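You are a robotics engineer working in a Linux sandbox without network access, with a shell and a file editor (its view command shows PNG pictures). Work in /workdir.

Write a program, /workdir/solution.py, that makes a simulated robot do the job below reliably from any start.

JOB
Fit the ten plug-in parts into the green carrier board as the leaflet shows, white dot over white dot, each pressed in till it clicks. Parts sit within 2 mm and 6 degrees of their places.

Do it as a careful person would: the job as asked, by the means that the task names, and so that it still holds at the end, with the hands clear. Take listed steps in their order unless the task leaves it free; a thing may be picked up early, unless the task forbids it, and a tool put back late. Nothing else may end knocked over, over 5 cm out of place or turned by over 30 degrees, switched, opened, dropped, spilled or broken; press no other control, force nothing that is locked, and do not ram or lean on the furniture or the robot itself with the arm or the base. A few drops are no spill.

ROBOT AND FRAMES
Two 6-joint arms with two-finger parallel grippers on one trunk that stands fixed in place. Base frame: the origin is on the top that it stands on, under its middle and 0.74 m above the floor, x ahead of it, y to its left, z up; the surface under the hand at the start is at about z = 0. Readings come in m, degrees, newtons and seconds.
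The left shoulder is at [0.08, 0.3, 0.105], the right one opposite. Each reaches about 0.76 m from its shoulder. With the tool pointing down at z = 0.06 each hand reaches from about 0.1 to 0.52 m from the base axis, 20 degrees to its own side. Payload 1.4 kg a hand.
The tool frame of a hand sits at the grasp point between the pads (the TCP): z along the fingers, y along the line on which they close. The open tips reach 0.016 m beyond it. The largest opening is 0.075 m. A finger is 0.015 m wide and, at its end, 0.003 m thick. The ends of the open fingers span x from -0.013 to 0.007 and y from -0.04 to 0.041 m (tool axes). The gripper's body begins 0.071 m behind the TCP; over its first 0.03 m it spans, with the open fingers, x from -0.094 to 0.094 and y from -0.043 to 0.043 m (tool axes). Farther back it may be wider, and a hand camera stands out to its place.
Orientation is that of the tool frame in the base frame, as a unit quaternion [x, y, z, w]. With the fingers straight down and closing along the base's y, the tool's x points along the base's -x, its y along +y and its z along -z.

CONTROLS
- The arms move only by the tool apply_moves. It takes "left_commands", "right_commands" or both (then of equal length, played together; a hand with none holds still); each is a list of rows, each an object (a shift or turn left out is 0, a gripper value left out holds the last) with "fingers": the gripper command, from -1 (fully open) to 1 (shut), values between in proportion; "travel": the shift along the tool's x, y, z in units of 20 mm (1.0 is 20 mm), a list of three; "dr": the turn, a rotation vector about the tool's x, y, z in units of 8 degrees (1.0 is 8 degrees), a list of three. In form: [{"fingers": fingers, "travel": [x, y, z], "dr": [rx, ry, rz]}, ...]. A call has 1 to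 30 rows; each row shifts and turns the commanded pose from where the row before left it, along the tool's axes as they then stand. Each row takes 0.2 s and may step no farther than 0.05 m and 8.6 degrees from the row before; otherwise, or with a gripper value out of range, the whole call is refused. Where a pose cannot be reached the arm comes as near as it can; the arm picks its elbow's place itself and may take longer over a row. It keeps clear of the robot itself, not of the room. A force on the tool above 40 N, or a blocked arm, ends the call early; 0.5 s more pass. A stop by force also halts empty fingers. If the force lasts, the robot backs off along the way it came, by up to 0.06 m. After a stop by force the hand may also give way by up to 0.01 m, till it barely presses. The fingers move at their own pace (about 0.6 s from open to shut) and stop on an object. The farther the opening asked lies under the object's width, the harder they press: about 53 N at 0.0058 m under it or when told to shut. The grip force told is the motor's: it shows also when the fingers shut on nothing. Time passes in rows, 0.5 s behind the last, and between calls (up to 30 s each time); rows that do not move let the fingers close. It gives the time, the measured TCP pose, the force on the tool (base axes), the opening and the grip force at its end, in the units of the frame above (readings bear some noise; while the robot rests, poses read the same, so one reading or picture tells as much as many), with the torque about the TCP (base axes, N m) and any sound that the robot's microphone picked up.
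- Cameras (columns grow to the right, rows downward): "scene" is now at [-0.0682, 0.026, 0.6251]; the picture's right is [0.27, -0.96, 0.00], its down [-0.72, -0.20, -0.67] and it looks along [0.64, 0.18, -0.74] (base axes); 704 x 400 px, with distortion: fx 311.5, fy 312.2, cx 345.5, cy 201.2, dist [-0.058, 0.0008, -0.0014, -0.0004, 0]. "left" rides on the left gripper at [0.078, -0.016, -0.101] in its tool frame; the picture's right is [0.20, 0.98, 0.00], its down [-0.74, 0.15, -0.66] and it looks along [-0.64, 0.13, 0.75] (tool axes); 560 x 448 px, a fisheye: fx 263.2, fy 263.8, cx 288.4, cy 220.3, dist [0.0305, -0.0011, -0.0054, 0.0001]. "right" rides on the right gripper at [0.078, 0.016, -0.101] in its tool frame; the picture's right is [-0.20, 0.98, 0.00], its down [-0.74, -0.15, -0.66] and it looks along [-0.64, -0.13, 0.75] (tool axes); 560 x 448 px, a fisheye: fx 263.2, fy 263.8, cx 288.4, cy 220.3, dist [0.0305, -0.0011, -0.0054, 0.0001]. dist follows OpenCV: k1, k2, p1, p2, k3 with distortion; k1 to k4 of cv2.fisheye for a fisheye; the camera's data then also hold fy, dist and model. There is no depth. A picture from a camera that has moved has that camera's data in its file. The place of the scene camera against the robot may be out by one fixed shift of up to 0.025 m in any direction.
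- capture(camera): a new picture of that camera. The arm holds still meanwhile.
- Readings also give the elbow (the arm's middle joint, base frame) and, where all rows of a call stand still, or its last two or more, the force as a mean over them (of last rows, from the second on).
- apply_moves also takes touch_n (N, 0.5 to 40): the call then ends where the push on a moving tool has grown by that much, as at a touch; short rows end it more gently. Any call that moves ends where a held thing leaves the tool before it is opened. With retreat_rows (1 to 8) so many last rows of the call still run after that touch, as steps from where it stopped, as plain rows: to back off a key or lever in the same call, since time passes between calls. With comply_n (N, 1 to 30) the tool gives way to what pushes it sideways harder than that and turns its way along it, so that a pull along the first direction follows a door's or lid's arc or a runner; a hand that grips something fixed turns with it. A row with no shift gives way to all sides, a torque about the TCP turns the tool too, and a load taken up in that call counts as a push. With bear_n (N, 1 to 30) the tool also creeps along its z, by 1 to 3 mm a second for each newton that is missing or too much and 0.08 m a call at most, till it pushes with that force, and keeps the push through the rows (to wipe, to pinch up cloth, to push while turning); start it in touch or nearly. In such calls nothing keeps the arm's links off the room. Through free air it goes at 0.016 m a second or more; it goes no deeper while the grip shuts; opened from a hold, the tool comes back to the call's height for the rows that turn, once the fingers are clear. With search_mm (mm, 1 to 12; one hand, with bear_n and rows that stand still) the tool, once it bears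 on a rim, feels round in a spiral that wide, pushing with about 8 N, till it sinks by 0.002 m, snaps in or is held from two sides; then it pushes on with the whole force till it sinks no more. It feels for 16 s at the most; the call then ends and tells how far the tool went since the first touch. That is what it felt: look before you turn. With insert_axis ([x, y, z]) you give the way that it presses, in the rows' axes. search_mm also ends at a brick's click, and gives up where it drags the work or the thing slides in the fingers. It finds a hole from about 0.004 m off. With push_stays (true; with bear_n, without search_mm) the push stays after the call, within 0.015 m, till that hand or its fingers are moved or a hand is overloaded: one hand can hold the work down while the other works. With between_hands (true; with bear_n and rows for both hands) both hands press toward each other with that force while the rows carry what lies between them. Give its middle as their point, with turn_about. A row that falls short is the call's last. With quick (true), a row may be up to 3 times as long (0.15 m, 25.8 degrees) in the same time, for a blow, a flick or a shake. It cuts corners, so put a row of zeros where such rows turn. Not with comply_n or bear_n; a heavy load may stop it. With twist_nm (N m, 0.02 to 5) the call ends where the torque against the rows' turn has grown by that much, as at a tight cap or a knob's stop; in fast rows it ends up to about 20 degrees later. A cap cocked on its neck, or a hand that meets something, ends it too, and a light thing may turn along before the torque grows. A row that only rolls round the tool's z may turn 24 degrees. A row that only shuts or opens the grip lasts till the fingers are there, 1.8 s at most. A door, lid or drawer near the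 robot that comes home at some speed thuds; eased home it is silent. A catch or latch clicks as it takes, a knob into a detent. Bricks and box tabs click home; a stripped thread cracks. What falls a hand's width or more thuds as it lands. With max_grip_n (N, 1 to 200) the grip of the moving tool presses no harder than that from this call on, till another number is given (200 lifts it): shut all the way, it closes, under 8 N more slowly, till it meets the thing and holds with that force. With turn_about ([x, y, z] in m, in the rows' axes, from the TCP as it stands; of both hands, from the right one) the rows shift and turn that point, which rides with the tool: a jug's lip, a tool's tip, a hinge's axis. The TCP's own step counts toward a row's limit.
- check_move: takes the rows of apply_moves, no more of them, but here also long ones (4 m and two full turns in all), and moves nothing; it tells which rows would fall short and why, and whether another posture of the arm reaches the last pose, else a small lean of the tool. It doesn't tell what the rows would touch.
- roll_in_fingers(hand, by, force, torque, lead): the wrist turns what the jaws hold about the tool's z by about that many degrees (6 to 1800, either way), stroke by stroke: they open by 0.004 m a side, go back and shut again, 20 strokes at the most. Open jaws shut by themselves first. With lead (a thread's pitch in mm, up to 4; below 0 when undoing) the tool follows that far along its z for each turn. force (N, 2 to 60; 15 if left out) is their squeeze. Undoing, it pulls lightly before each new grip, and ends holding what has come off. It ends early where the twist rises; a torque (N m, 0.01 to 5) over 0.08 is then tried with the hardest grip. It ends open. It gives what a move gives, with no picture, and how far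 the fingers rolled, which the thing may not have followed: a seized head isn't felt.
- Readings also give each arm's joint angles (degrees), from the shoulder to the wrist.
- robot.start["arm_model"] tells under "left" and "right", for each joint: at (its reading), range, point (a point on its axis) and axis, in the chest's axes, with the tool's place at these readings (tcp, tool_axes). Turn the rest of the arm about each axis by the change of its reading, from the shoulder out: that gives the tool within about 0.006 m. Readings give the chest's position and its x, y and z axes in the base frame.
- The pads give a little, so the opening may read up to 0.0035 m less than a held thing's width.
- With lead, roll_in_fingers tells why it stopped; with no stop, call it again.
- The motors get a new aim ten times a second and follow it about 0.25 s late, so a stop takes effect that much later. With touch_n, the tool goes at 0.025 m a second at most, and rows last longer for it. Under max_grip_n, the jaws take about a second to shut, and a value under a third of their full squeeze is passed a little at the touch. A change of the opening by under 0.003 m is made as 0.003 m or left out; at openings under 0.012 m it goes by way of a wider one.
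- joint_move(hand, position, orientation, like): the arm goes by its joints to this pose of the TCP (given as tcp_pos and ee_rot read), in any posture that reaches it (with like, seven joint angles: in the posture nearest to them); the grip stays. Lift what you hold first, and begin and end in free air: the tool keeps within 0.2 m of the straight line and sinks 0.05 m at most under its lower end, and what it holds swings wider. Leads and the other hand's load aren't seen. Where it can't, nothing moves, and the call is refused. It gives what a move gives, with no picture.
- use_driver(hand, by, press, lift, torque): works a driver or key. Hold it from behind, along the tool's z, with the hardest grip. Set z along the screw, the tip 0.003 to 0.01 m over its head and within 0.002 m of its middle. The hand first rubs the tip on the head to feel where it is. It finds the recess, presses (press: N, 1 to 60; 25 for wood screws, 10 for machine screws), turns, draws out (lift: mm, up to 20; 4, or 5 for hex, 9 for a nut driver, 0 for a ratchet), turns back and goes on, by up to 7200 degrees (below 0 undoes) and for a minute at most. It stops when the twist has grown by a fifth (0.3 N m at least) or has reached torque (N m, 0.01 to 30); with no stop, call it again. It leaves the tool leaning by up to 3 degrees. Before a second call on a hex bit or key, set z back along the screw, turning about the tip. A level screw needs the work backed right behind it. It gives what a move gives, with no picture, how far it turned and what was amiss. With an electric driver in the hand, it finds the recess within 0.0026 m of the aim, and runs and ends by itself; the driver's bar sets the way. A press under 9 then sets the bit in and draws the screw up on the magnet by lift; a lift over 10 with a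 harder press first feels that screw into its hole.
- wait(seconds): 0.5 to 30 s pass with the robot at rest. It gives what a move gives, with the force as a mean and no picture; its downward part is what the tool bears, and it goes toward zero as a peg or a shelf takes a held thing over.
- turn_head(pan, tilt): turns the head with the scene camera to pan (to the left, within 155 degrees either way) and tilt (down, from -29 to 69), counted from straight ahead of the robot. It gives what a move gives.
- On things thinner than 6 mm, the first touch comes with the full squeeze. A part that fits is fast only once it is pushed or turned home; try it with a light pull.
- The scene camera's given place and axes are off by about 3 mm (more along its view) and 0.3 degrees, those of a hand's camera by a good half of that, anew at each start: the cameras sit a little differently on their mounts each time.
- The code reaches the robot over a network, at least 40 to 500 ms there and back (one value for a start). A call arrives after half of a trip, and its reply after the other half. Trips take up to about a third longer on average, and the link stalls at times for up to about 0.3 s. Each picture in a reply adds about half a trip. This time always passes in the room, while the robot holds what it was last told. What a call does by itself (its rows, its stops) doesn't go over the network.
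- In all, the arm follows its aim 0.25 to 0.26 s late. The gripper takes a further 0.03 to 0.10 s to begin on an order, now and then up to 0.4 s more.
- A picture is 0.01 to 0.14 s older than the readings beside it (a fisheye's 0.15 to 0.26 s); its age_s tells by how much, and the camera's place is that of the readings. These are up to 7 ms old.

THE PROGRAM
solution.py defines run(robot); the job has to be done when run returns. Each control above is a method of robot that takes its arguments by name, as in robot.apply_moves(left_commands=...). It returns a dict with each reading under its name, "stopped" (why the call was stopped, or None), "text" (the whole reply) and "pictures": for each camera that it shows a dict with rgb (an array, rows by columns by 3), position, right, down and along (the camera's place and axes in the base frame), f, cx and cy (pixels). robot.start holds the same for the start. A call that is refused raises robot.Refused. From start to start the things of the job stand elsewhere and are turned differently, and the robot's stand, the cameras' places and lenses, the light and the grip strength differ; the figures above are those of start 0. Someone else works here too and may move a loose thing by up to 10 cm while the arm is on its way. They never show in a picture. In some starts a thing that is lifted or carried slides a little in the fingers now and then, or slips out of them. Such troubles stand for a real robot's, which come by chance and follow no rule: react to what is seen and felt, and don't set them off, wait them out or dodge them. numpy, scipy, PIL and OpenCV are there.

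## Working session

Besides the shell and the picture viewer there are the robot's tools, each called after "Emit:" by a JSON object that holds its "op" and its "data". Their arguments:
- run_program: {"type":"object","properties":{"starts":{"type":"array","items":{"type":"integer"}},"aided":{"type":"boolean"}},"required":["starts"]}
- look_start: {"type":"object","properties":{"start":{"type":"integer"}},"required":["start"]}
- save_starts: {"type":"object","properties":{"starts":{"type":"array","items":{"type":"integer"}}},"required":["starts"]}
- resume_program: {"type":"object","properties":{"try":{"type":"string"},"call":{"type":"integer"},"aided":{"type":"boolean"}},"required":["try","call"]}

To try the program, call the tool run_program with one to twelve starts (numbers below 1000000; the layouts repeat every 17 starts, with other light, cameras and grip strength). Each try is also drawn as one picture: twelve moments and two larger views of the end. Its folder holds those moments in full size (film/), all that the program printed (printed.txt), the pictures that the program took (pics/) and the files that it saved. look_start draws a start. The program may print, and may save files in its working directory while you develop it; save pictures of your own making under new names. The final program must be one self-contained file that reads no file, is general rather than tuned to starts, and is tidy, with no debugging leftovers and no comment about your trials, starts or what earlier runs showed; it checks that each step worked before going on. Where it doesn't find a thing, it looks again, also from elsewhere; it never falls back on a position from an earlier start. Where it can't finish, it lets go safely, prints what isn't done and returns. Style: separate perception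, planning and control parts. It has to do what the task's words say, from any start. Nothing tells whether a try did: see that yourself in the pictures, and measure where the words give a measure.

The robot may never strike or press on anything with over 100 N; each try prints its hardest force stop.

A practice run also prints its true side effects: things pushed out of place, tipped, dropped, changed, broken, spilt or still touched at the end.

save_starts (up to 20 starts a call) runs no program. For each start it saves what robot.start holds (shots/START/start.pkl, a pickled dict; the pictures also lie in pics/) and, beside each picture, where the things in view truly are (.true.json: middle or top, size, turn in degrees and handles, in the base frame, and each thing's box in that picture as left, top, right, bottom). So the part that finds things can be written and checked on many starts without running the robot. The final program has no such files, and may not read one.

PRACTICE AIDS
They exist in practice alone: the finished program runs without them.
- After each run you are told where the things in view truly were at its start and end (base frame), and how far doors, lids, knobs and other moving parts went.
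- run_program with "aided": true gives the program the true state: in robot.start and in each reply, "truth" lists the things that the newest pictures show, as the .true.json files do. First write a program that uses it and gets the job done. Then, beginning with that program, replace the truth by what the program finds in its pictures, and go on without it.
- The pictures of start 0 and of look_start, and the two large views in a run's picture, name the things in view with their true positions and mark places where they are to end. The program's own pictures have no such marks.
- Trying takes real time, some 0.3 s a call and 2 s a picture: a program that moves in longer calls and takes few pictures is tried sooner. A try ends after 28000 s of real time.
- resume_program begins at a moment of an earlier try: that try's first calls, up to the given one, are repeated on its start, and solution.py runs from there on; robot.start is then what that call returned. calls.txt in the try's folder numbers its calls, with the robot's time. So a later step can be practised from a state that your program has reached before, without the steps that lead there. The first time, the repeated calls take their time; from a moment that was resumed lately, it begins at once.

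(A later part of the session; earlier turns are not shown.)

View /workdir/tmp/ov_a.png

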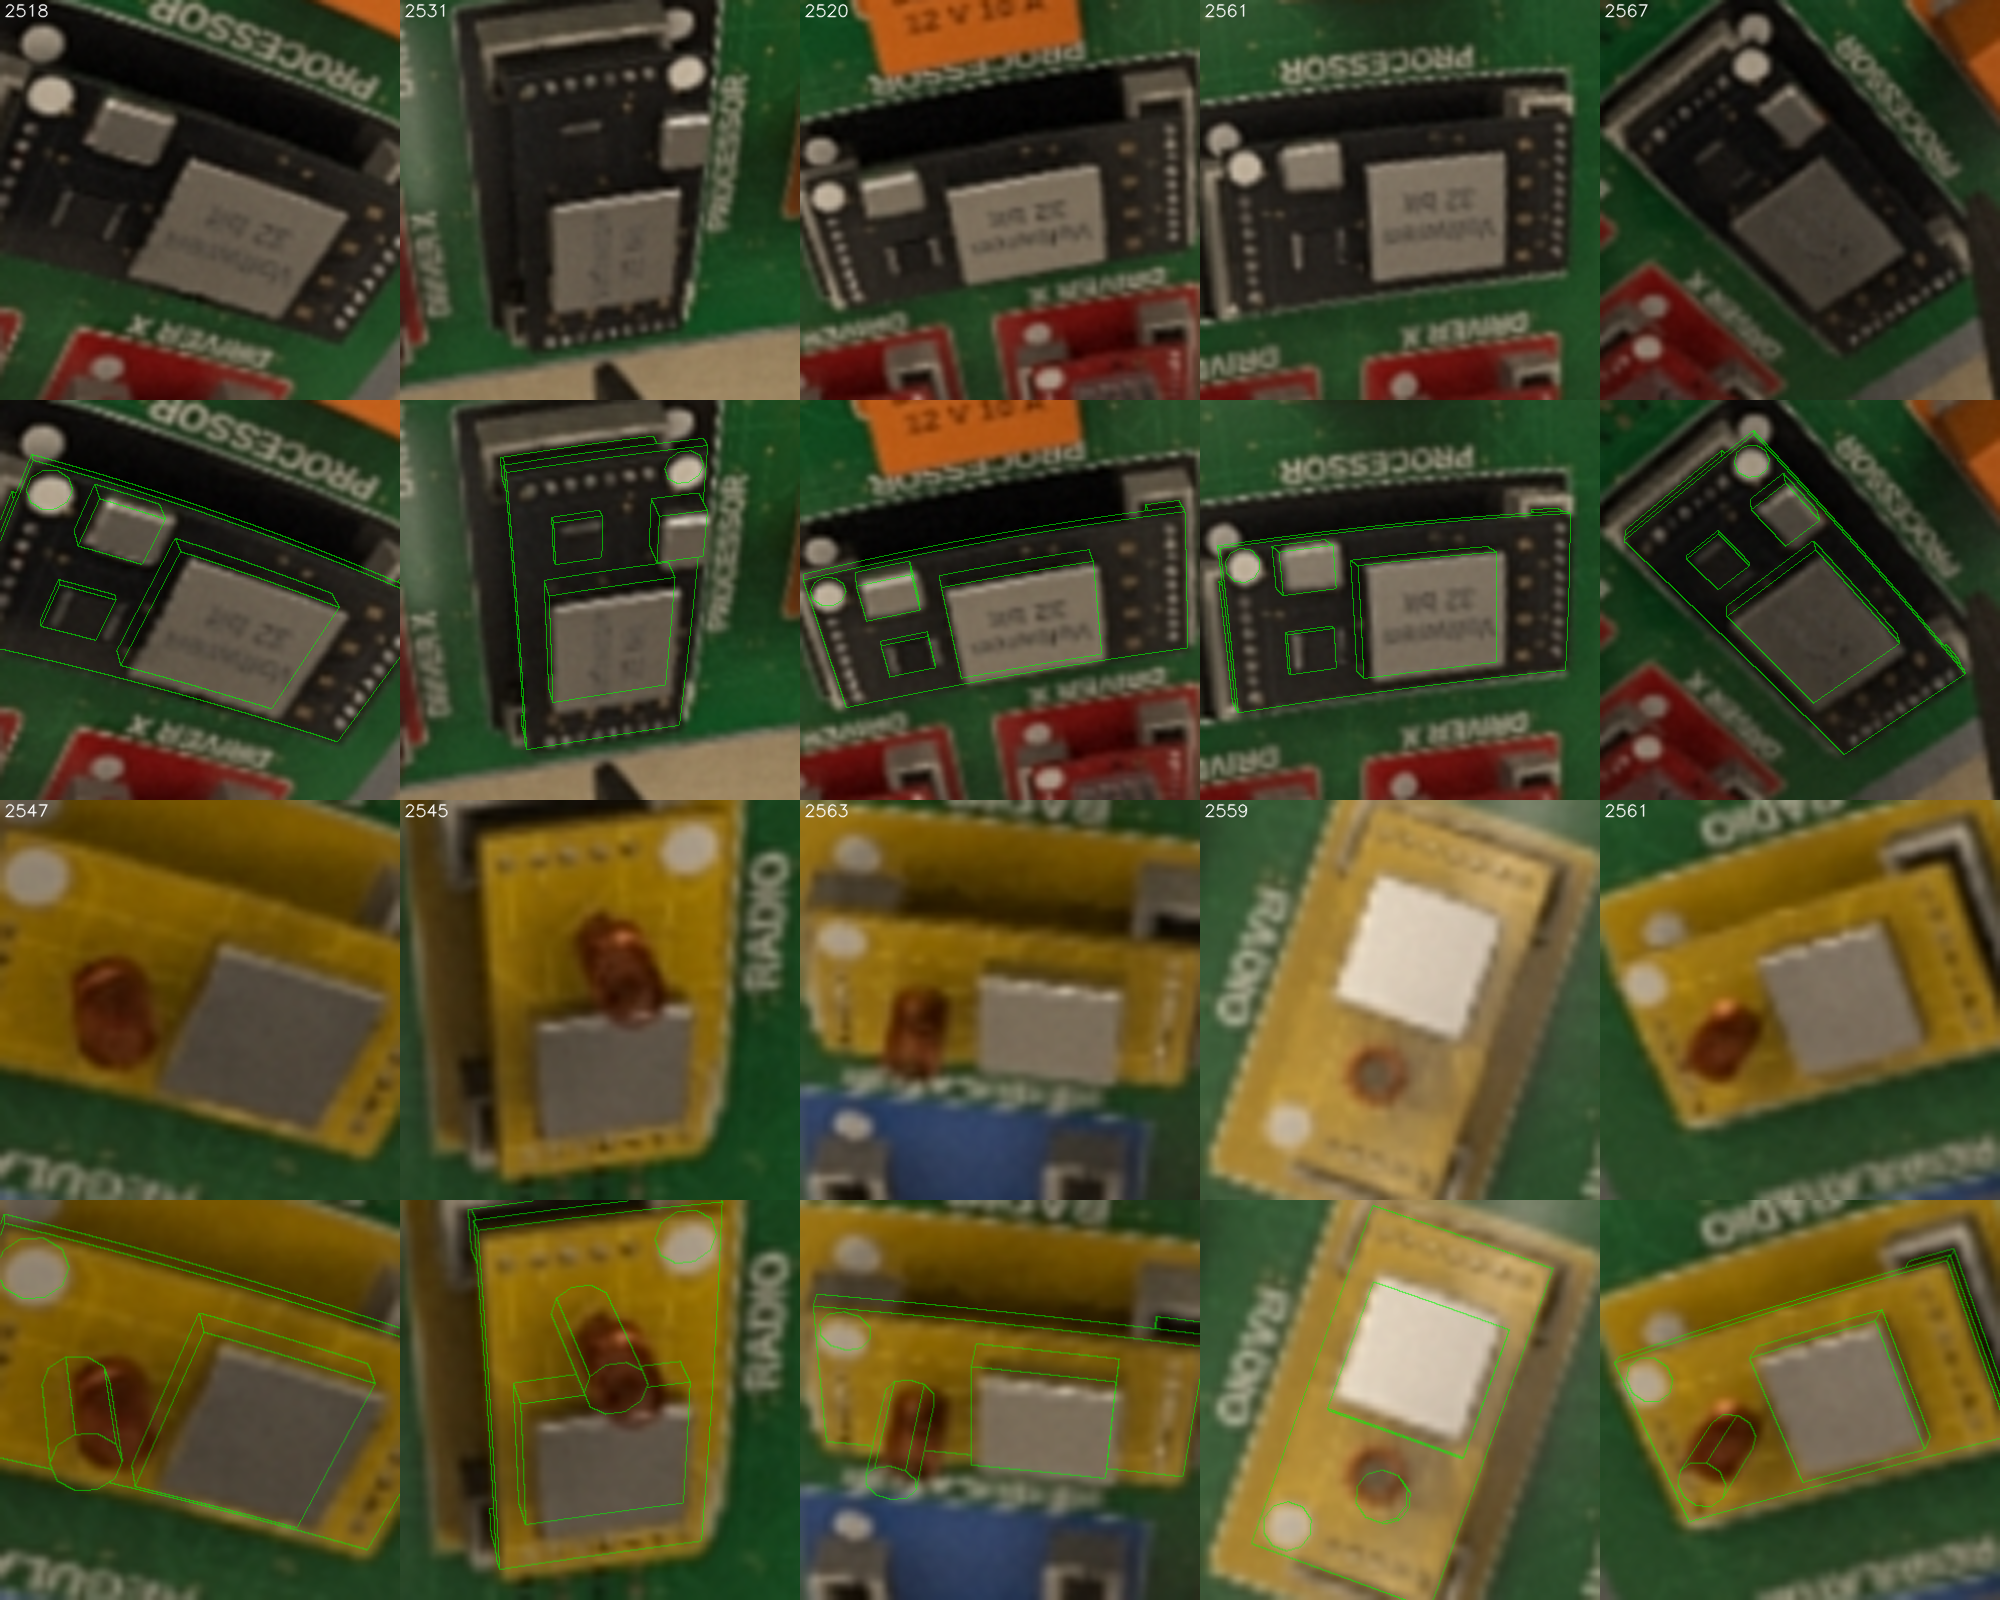

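View /workdir/tmp/ov.png

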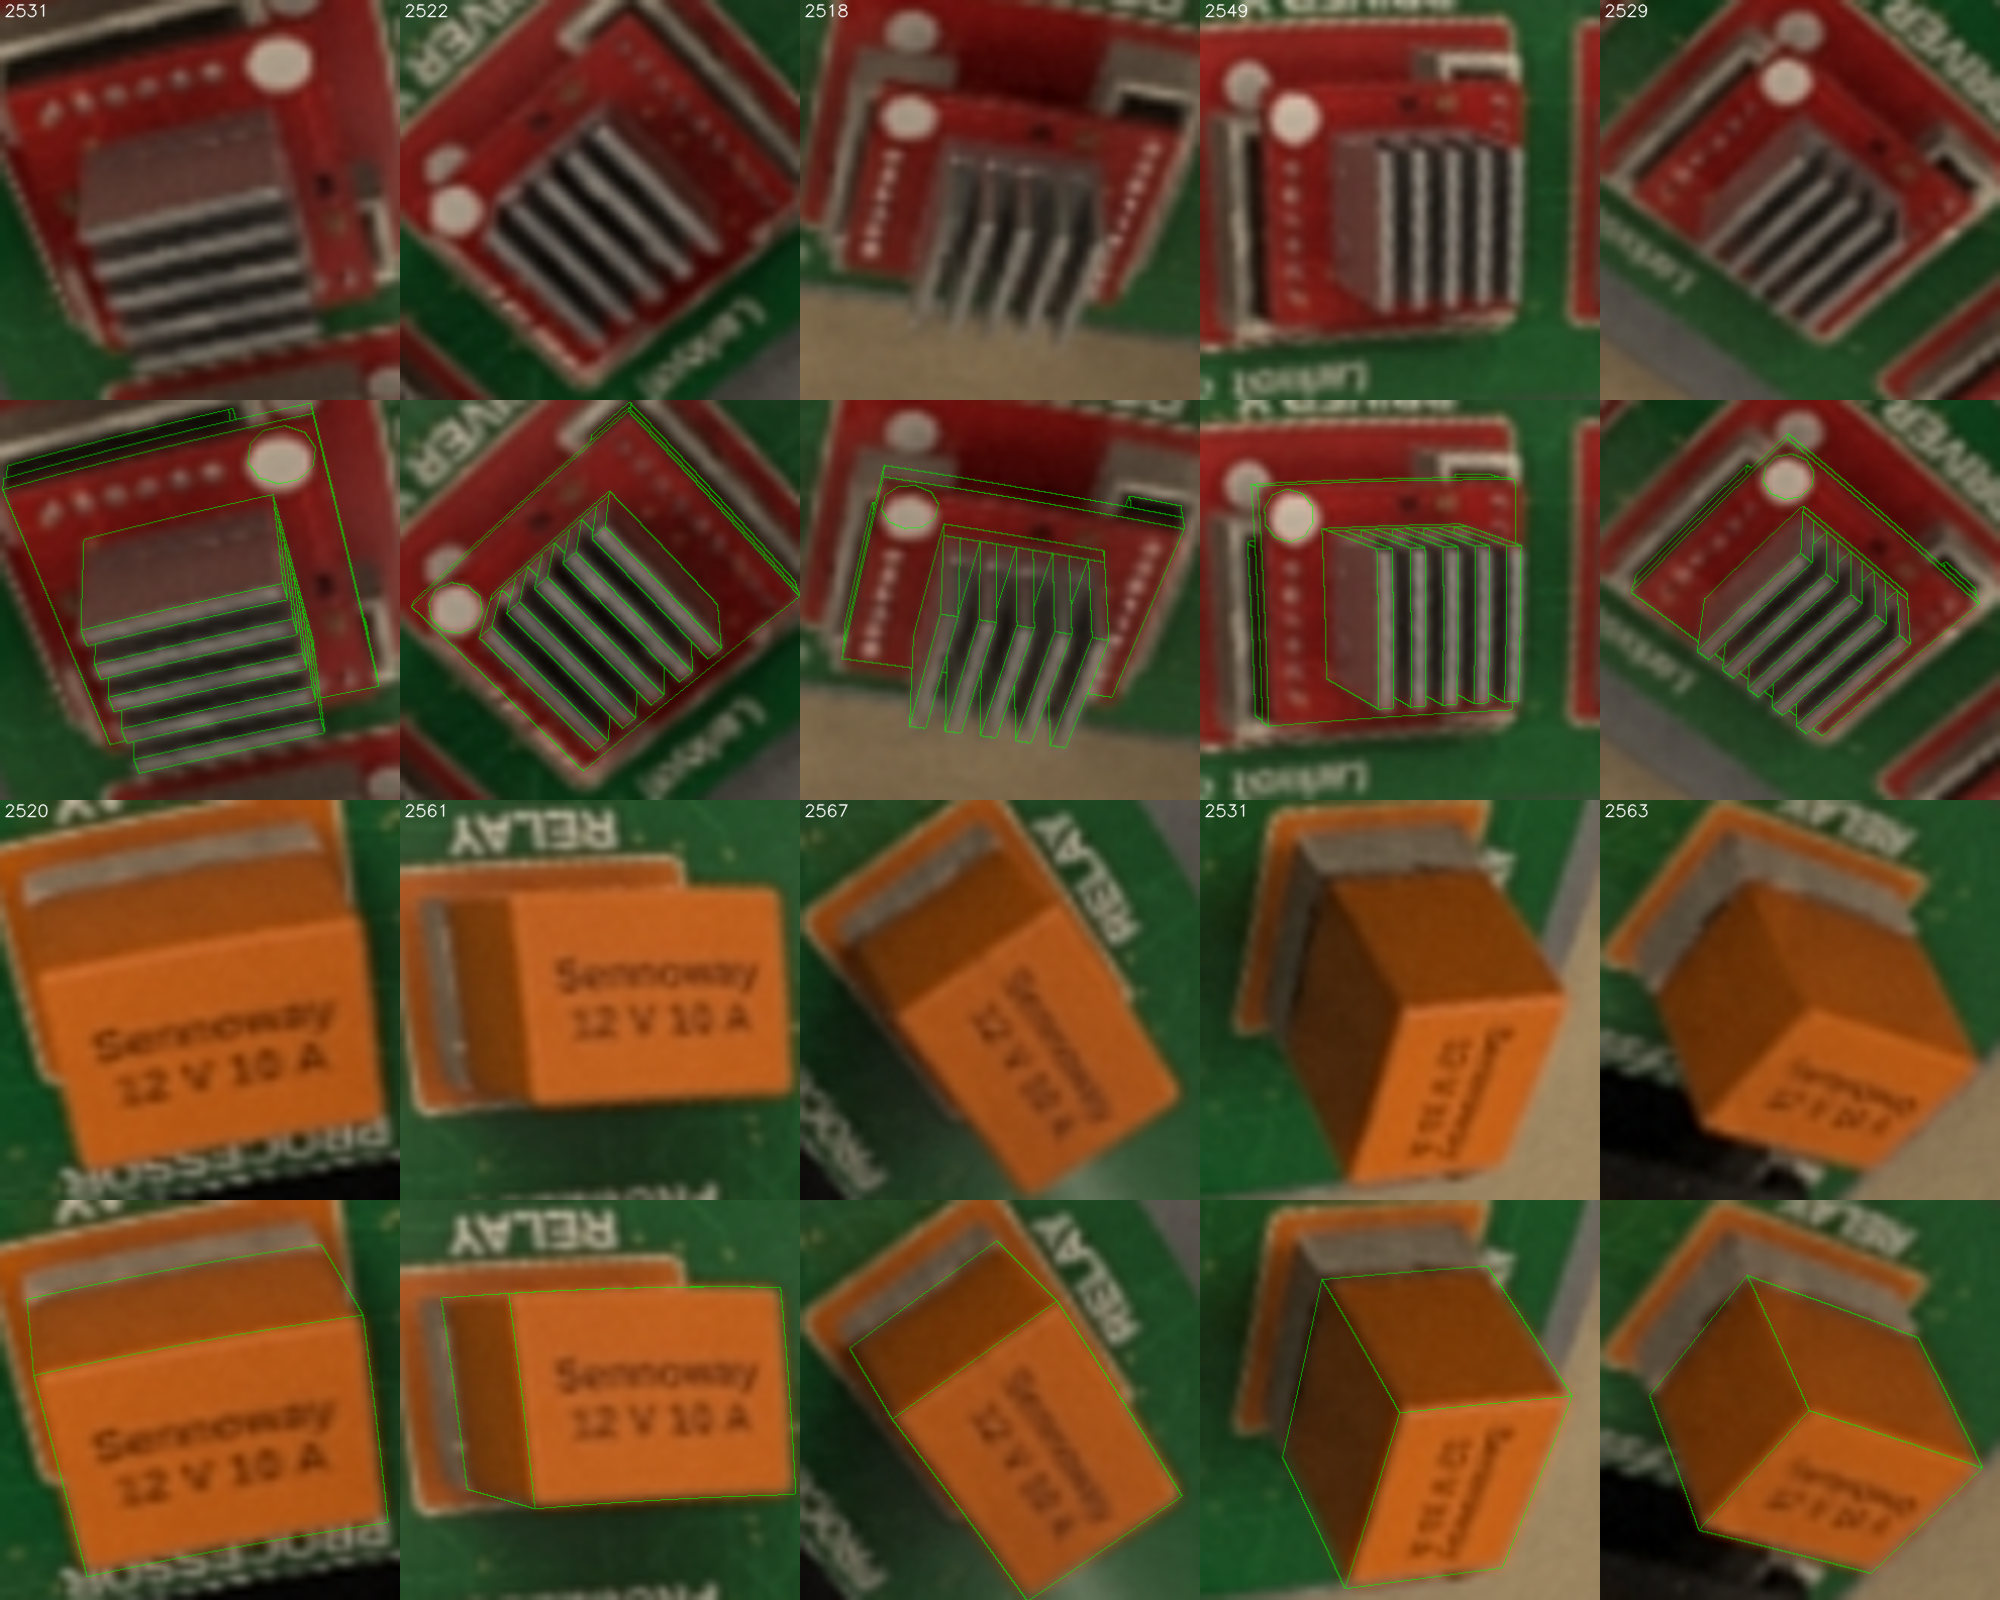

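```bash
cd /workdir && wc -l src/*.py && cat src/0_head.py src/a_geometry.py src/a_kinematics.py src/b_solids.py
```

```text
   14 src/0_head.py
   74 src/a_geometry.py
   77 src/a_kinematics.py
   83 src/b_solids.py
  174 src/b_things.py
  260 src/c_render.py
  197 src/d_views.py
  156 src/d_z_finding.py
  130 src/e_room.py
  222 src/e_z_plans.py
  208 src/f_control.py
  416 src/g_job.py
 2011 total
"""Fits the ten plug-in parts into the green carrier board."""

import itertools
import re
from collections import namedtuple
from contextlib import suppress
from functools import cached_property, lru_cache, partial

import cv2
import numpy as np
from scipy import sparse
from scipy.optimize import least_squares
from scipy.spatial import ConvexHull
from scipy.spatial.transform import Rotation
# =============================================================================
# GEOMETRY
# =============================================================================

rad, deg, inv, norm = np.radians, np.degrees, np.linalg.inv, np.linalg.norm
MM = 0.001
X, Y, Z = range(3)
UP = np.array([0.0, 0.0, 1.0])


def frame(rotation=np.eye(3), at=(0, 0, 0)):
    pose = np.eye(4)
    pose[:3, :3], pose[:3, 3] = rotation, at
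    return pose


def shift(x, y, z):
    return frame(at=(x, y, z))


def spin(axis, angle, at=(0, 0, 0)):
    """A frame turned about one of the axes; many frames for many angles."""
    pose = np.zeros(np.shape(angle) + (4, 4))
    i, j = (axis + 1) % 3, (axis + 2) % 3
    pose[..., axis, axis] = pose[..., 3, 3] = 1
    pose[..., i, i] = pose[..., j, j] = np.cos(angle)
    pose[..., j, i], pose[..., i, j], pose[..., :3, 3] = np.sin(angle), -np.sin(angle), at
    return pose


def place_of(pose):
    return pose[..., :3, 3]


def carry(pose, points):
    """Points taken from a frame into its parent; one set of them for each of many frames."""
    offset = place_of(pose) if pose.ndim == 2 else place_of(pose)[..., None, :]
    return np.asarray(points, float) @ np.swapaxes(pose[..., :3, :3], -1, -2) + offset


def nudge(pose, twist):
    """The pose after a shift and a turn in its own axes."""
    return pose @ frame(cv2.Rodrigues(np.asarray(twist[3:], float))[0], twist[:3])


def twist_between(a, b):
    step = inv(a) @ b
    return np.concatenate([place_of(step), Rotation.from_matrix(step[..., :3, :3]).as_rotvec()], -1)


def blend(a, b, share):
    return nudge(a, twist_between(a, b) * share)


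def gap_between(a, b):
    """The distance and the angle between two poses."""
    twist = twist_between(a, b)
    return norm(twist[:3]), norm(twist[3:])


def raised(pose, height):
    return shift(0, 0, height) @ pose


def heading(pose):
    return np.arctan2(pose[1, 0], pose[0, 0])


def unit(vector):
    return np.asarray(vector, float) / norm(vector)


def span(a, b, spacing):
    return np.linspace(a, b, 2 + int(norm(np.subtract(a, b)) / spacing))
# =============================================================================
# MODELS: the arms
# =============================================================================

SIDES = {"left": -1, "right": 1}
JOINT_LIMITS = rad([[-148, 173], [-88, 118], [2, 175], [-88, 88], [2, 178], [-118, 118]])
UPPER_ARM, FOREARM, ELBOW_BEND = 0.264, np.hypot(0.06, 0.245), np.arctan2(0.06, 0.245)
WRIST_TO_TCP = np.array([0.044, 0.0, 0.1663])
TIP = 0.0163              # how far the fingertips reach beyond the TCP
FULL_OPENING = 0.075


def tool_at(at, yaw, pitch=0.0):
    """Fingers down, the camera on the side away from yaw; a pitch above 0 lowers the camera."""
    return spin(Z, yaw, at) @ spin(Y, np.pi - pitch)


def pitch_of(tool):
    return np.arctan2(-tool[..., Z, X], -tool[..., Z, Z])


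class Arm:
    """One arm's kinematics. 'Read' poses are those that the robot reckons, 'true' ones are calibrated."""

    def __init__(self, name):
        self.name, self.side = name, SIDES[name]
        self.foot = np.array([0.06, -0.3 * self.side, 0.105])
        right = unit([-self.side * 0.203, 0.979, 0])
        along = unit(np.cross(right, np.cross([-0.643, -self.side * 0.133, 0.754], right)))
        self.mount = frame(np.array([right, np.cross(along, right), along]).T, (0.078, self.side * 0.016, -0.101))
        self.joint_errors, self.tool_error = np.zeros(6), np.eye(4)

    def links(self, joints):
        """The frames of the shoulder, the elbow, the two wrist joints and the tool."""
        q = np.moveaxis(joints, -1, 0)
        shoulder = spin(Z, self.side * q[0], self.foot) @ spin(Y, q[1], (0.02, 0, 0))
        elbow = shoulder @ spin(Y, q[2], (0, 0, UPPER_ARM))
        wrist = elbow @ spin(Y, q[3], (-0.06, 0, 0.245))
        roll = wrist @ spin(X, self.side * (q[4] - np.pi / 2), (0, 0, 0.074)) @ spin(Z, self.side * q[5])
        return shoulder, elbow, wrist, roll, roll @ shift(*WRIST_TO_TCP)

    def read_pose(self, joints):
        return self.links(joints)[-1]

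    def true_pose(self, joints):
        return self.read_pose(joints + self.joint_errors) @ self.tool_error

    def read_joints(self, pose):
        """The joint angles for a read pose, whatever their limits; NaN where it is too far."""
        x, y, z = np.moveaxis(place_of(pose) - pose[..., :3, :3] @ WRIST_TO_TCP - self.foot, -1, 0)
        yaw = np.arctan2(y, x)
        turn = spin(Z, -yaw) @ pose
        pitch = np.arctan2(turn[..., X, Z], turn[..., Z, Z]) % (2 * np.pi)
        out, up = np.hypot(x, y) - 0.02 - 0.074 * np.sin(pitch), z - 0.074 * np.cos(pitch)
        cosine = (out ** 2 + up ** 2 - UPPER_ARM ** 2 - FOREARM ** 2) / (2 * UPPER_ARM * FOREARM)
        bend = np.arccos(np.where(np.abs(cosine) < 0.97, cosine, np.nan))
        shoulder = np.arctan2(out, up) - np.arctan2(FOREARM * np.sin(bend), UPPER_ARM + FOREARM * cosine)
        return np.stack([self.side * yaw, shoulder, bend + ELBOW_BEND, pitch - shoulder - bend - ELBOW_BEND,
                         np.pi / 2 - self.side * np.arcsin(np.clip(turn[..., Y, Z], -1, 1)),
                         self.side * np.arctan2(turn[..., Y, X], turn[..., Y, Y])], -1)

    def joints_for(self, pose):
        """The joint readings at which the tool truly has this pose."""
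        return self.read_joints(pose @ inv(self.tool_error)) - self.joint_errors

    def posture(self, swing, reach, height, roll=0.0):
        """Joint angles with the fingers about down, at some reach from the arm's foot."""
        joints = self.read_joints(tool_at((self.foot[X] + reach, self.foot[Y], height), 0))
        return within_limits(joints + (swing, 0, 0, 0, 0, roll))


def limit_margin(joints):
    return np.nan_to_num(np.minimum(joints - JOINT_LIMITS[:, 0], JOINT_LIMITS[:, 1] - joints).min(-1), nan=-1.0)


def within_limits(joints, margin=rad(2)):
    return np.clip(joints, JOINT_LIMITS[:, 0] + margin, JOINT_LIMITS[:, 1] - margin)
# =============================================================================
# MODELS: the shapes of the board, the parts and the fingers (sizes in mm)
# =============================================================================

class Solid:
    """A convex body given by its planes, perhaps with a convex hollow that is open at the top."""

    def __init__(self, planes, faces, low, high):
        self.planes, self.faces = np.asarray(planes, float), np.asarray(faces, np.int16)
        self.low, self.high = np.asarray(low, float), np.asarray(high, float)
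        self.hollow = None


def facing(normal):
    """Which of the six sides a normal points to, and that side's direction."""
    side = int(np.argmax(np.r_[normal, np.negative(normal)]))
    return side, np.vstack([np.eye(3), -np.eye(3)])[side]


class Model:
    """Solids whose faces have an expected colour, relative to that of the table."""

    def __init__(self):
        self.solids, self.tags, self._looks = [], {}, []

    def _face(self, name, material, side, normal):
        """The number of a face. Faces of one name, material and side share their colour."""
        if (name, material, side) not in self.tags:
            self.tags[name, material, side] = len(self._looks)
            self._looks.append((*MATERIALS[material], normal))
        return self.tags[name, material, side]

    def colours(self, up):
        """The faces' colours under a light from above, which is given in the model's axes."""
        top, side, normal = self.looks
        return side + (top - side) * np.maximum(normal @ up, 0)[:, None]

    def _prism(self, name, material, normals, offsets, z, low, high):
        planes = [(*n, 0, d * MM) for n, d in zip(normals, offsets)] + [(0, 0, 1, z[1] * MM), (0, 0, -1, -z[0] * MM)]
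        printed = z[1] - z[0] < 0.3
        faces = [self._face(name, material, *facing(UP if printed else plane[:3])) for plane in planes]
        return Solid(planes, faces, np.r_[low, z[0]] * MM, np.r_[high, z[1]] * MM)

    def _block(self, name, material, at, size, z):
        low, high = np.subtract(at, np.divide(size, 2)), np.add(at, np.divide(size, 2))
        return self._prism(name, material, [(1, 0), (-1, 0), (0, 1), (0, -1)],
                           [high[0], -low[0], high[1], -low[1]], z, low, high)

    def _disc(self, name, material, at, radius, z):
        count = 20 if radius > 4 else 10
        angles = np.arange(count) * 2 * np.pi / count
        normals = np.c_[np.cos(angles), np.sin(angles)]
        offsets = normals @ at + radius * (1 - 1.6 / count ** 2)
        return self._prism(name, material, normals, offsets, z, np.subtract(at, radius), np.add(at, radius))

    def _shape(self, name, material, at, size, z):
        return (self._block if np.ndim(size) else self._disc)(name, material, at, size, z)

    def add(self, name, material, at, size, z):
        """A block (size: length and width) or an upright cylinder (size: radius) between two heights."""
        self.solids.append(self._shape(name, material, at, size, z))
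        return self

    def hollow(self, name, lining, floor, at, size, bottom):
        """Hollows out the last solid from its top down to the given height."""
        outer = self.solids[-1]
        outer.hollow = self._shape(name, lining, at, size, (bottom, outer.high[2] / MM + 0.01))
        outer.hollow.faces[-1] = self._face(name, floor, "floor", UP)

    def add_hull(self, name, material, corners):
        corners = np.asarray(corners, float) * MM
        planes = np.unique(ConvexHull(corners).equations.round(7), axis=0) * (1, 1, 1, -1)
        faces = [self._face(name, material, *facing(plane[:3])) for plane in planes]
        self.solids.append(Solid(planes, faces, corners.min(0), corners.max(0)))
        return self

    def done(self):
        grid = np.array(list(itertools.product((0, 0.25, 0.5, 0.75, 1), (0, 0.25, 0.5, 0.75, 1), (0, 1))))
        self.probes = np.array([s.low + grid * (s.high - s.low) for s in self.solids])
        self.looks = np.array(self._looks).transpose(1, 0, 2)
        self.low, self.high = self.probes.min((0, 1)), self.probes.max((0, 1))
        self.middle, self.outline = (self.low + self.high) / 2, self.low + grid * (self.high - self.low)
        return self
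```

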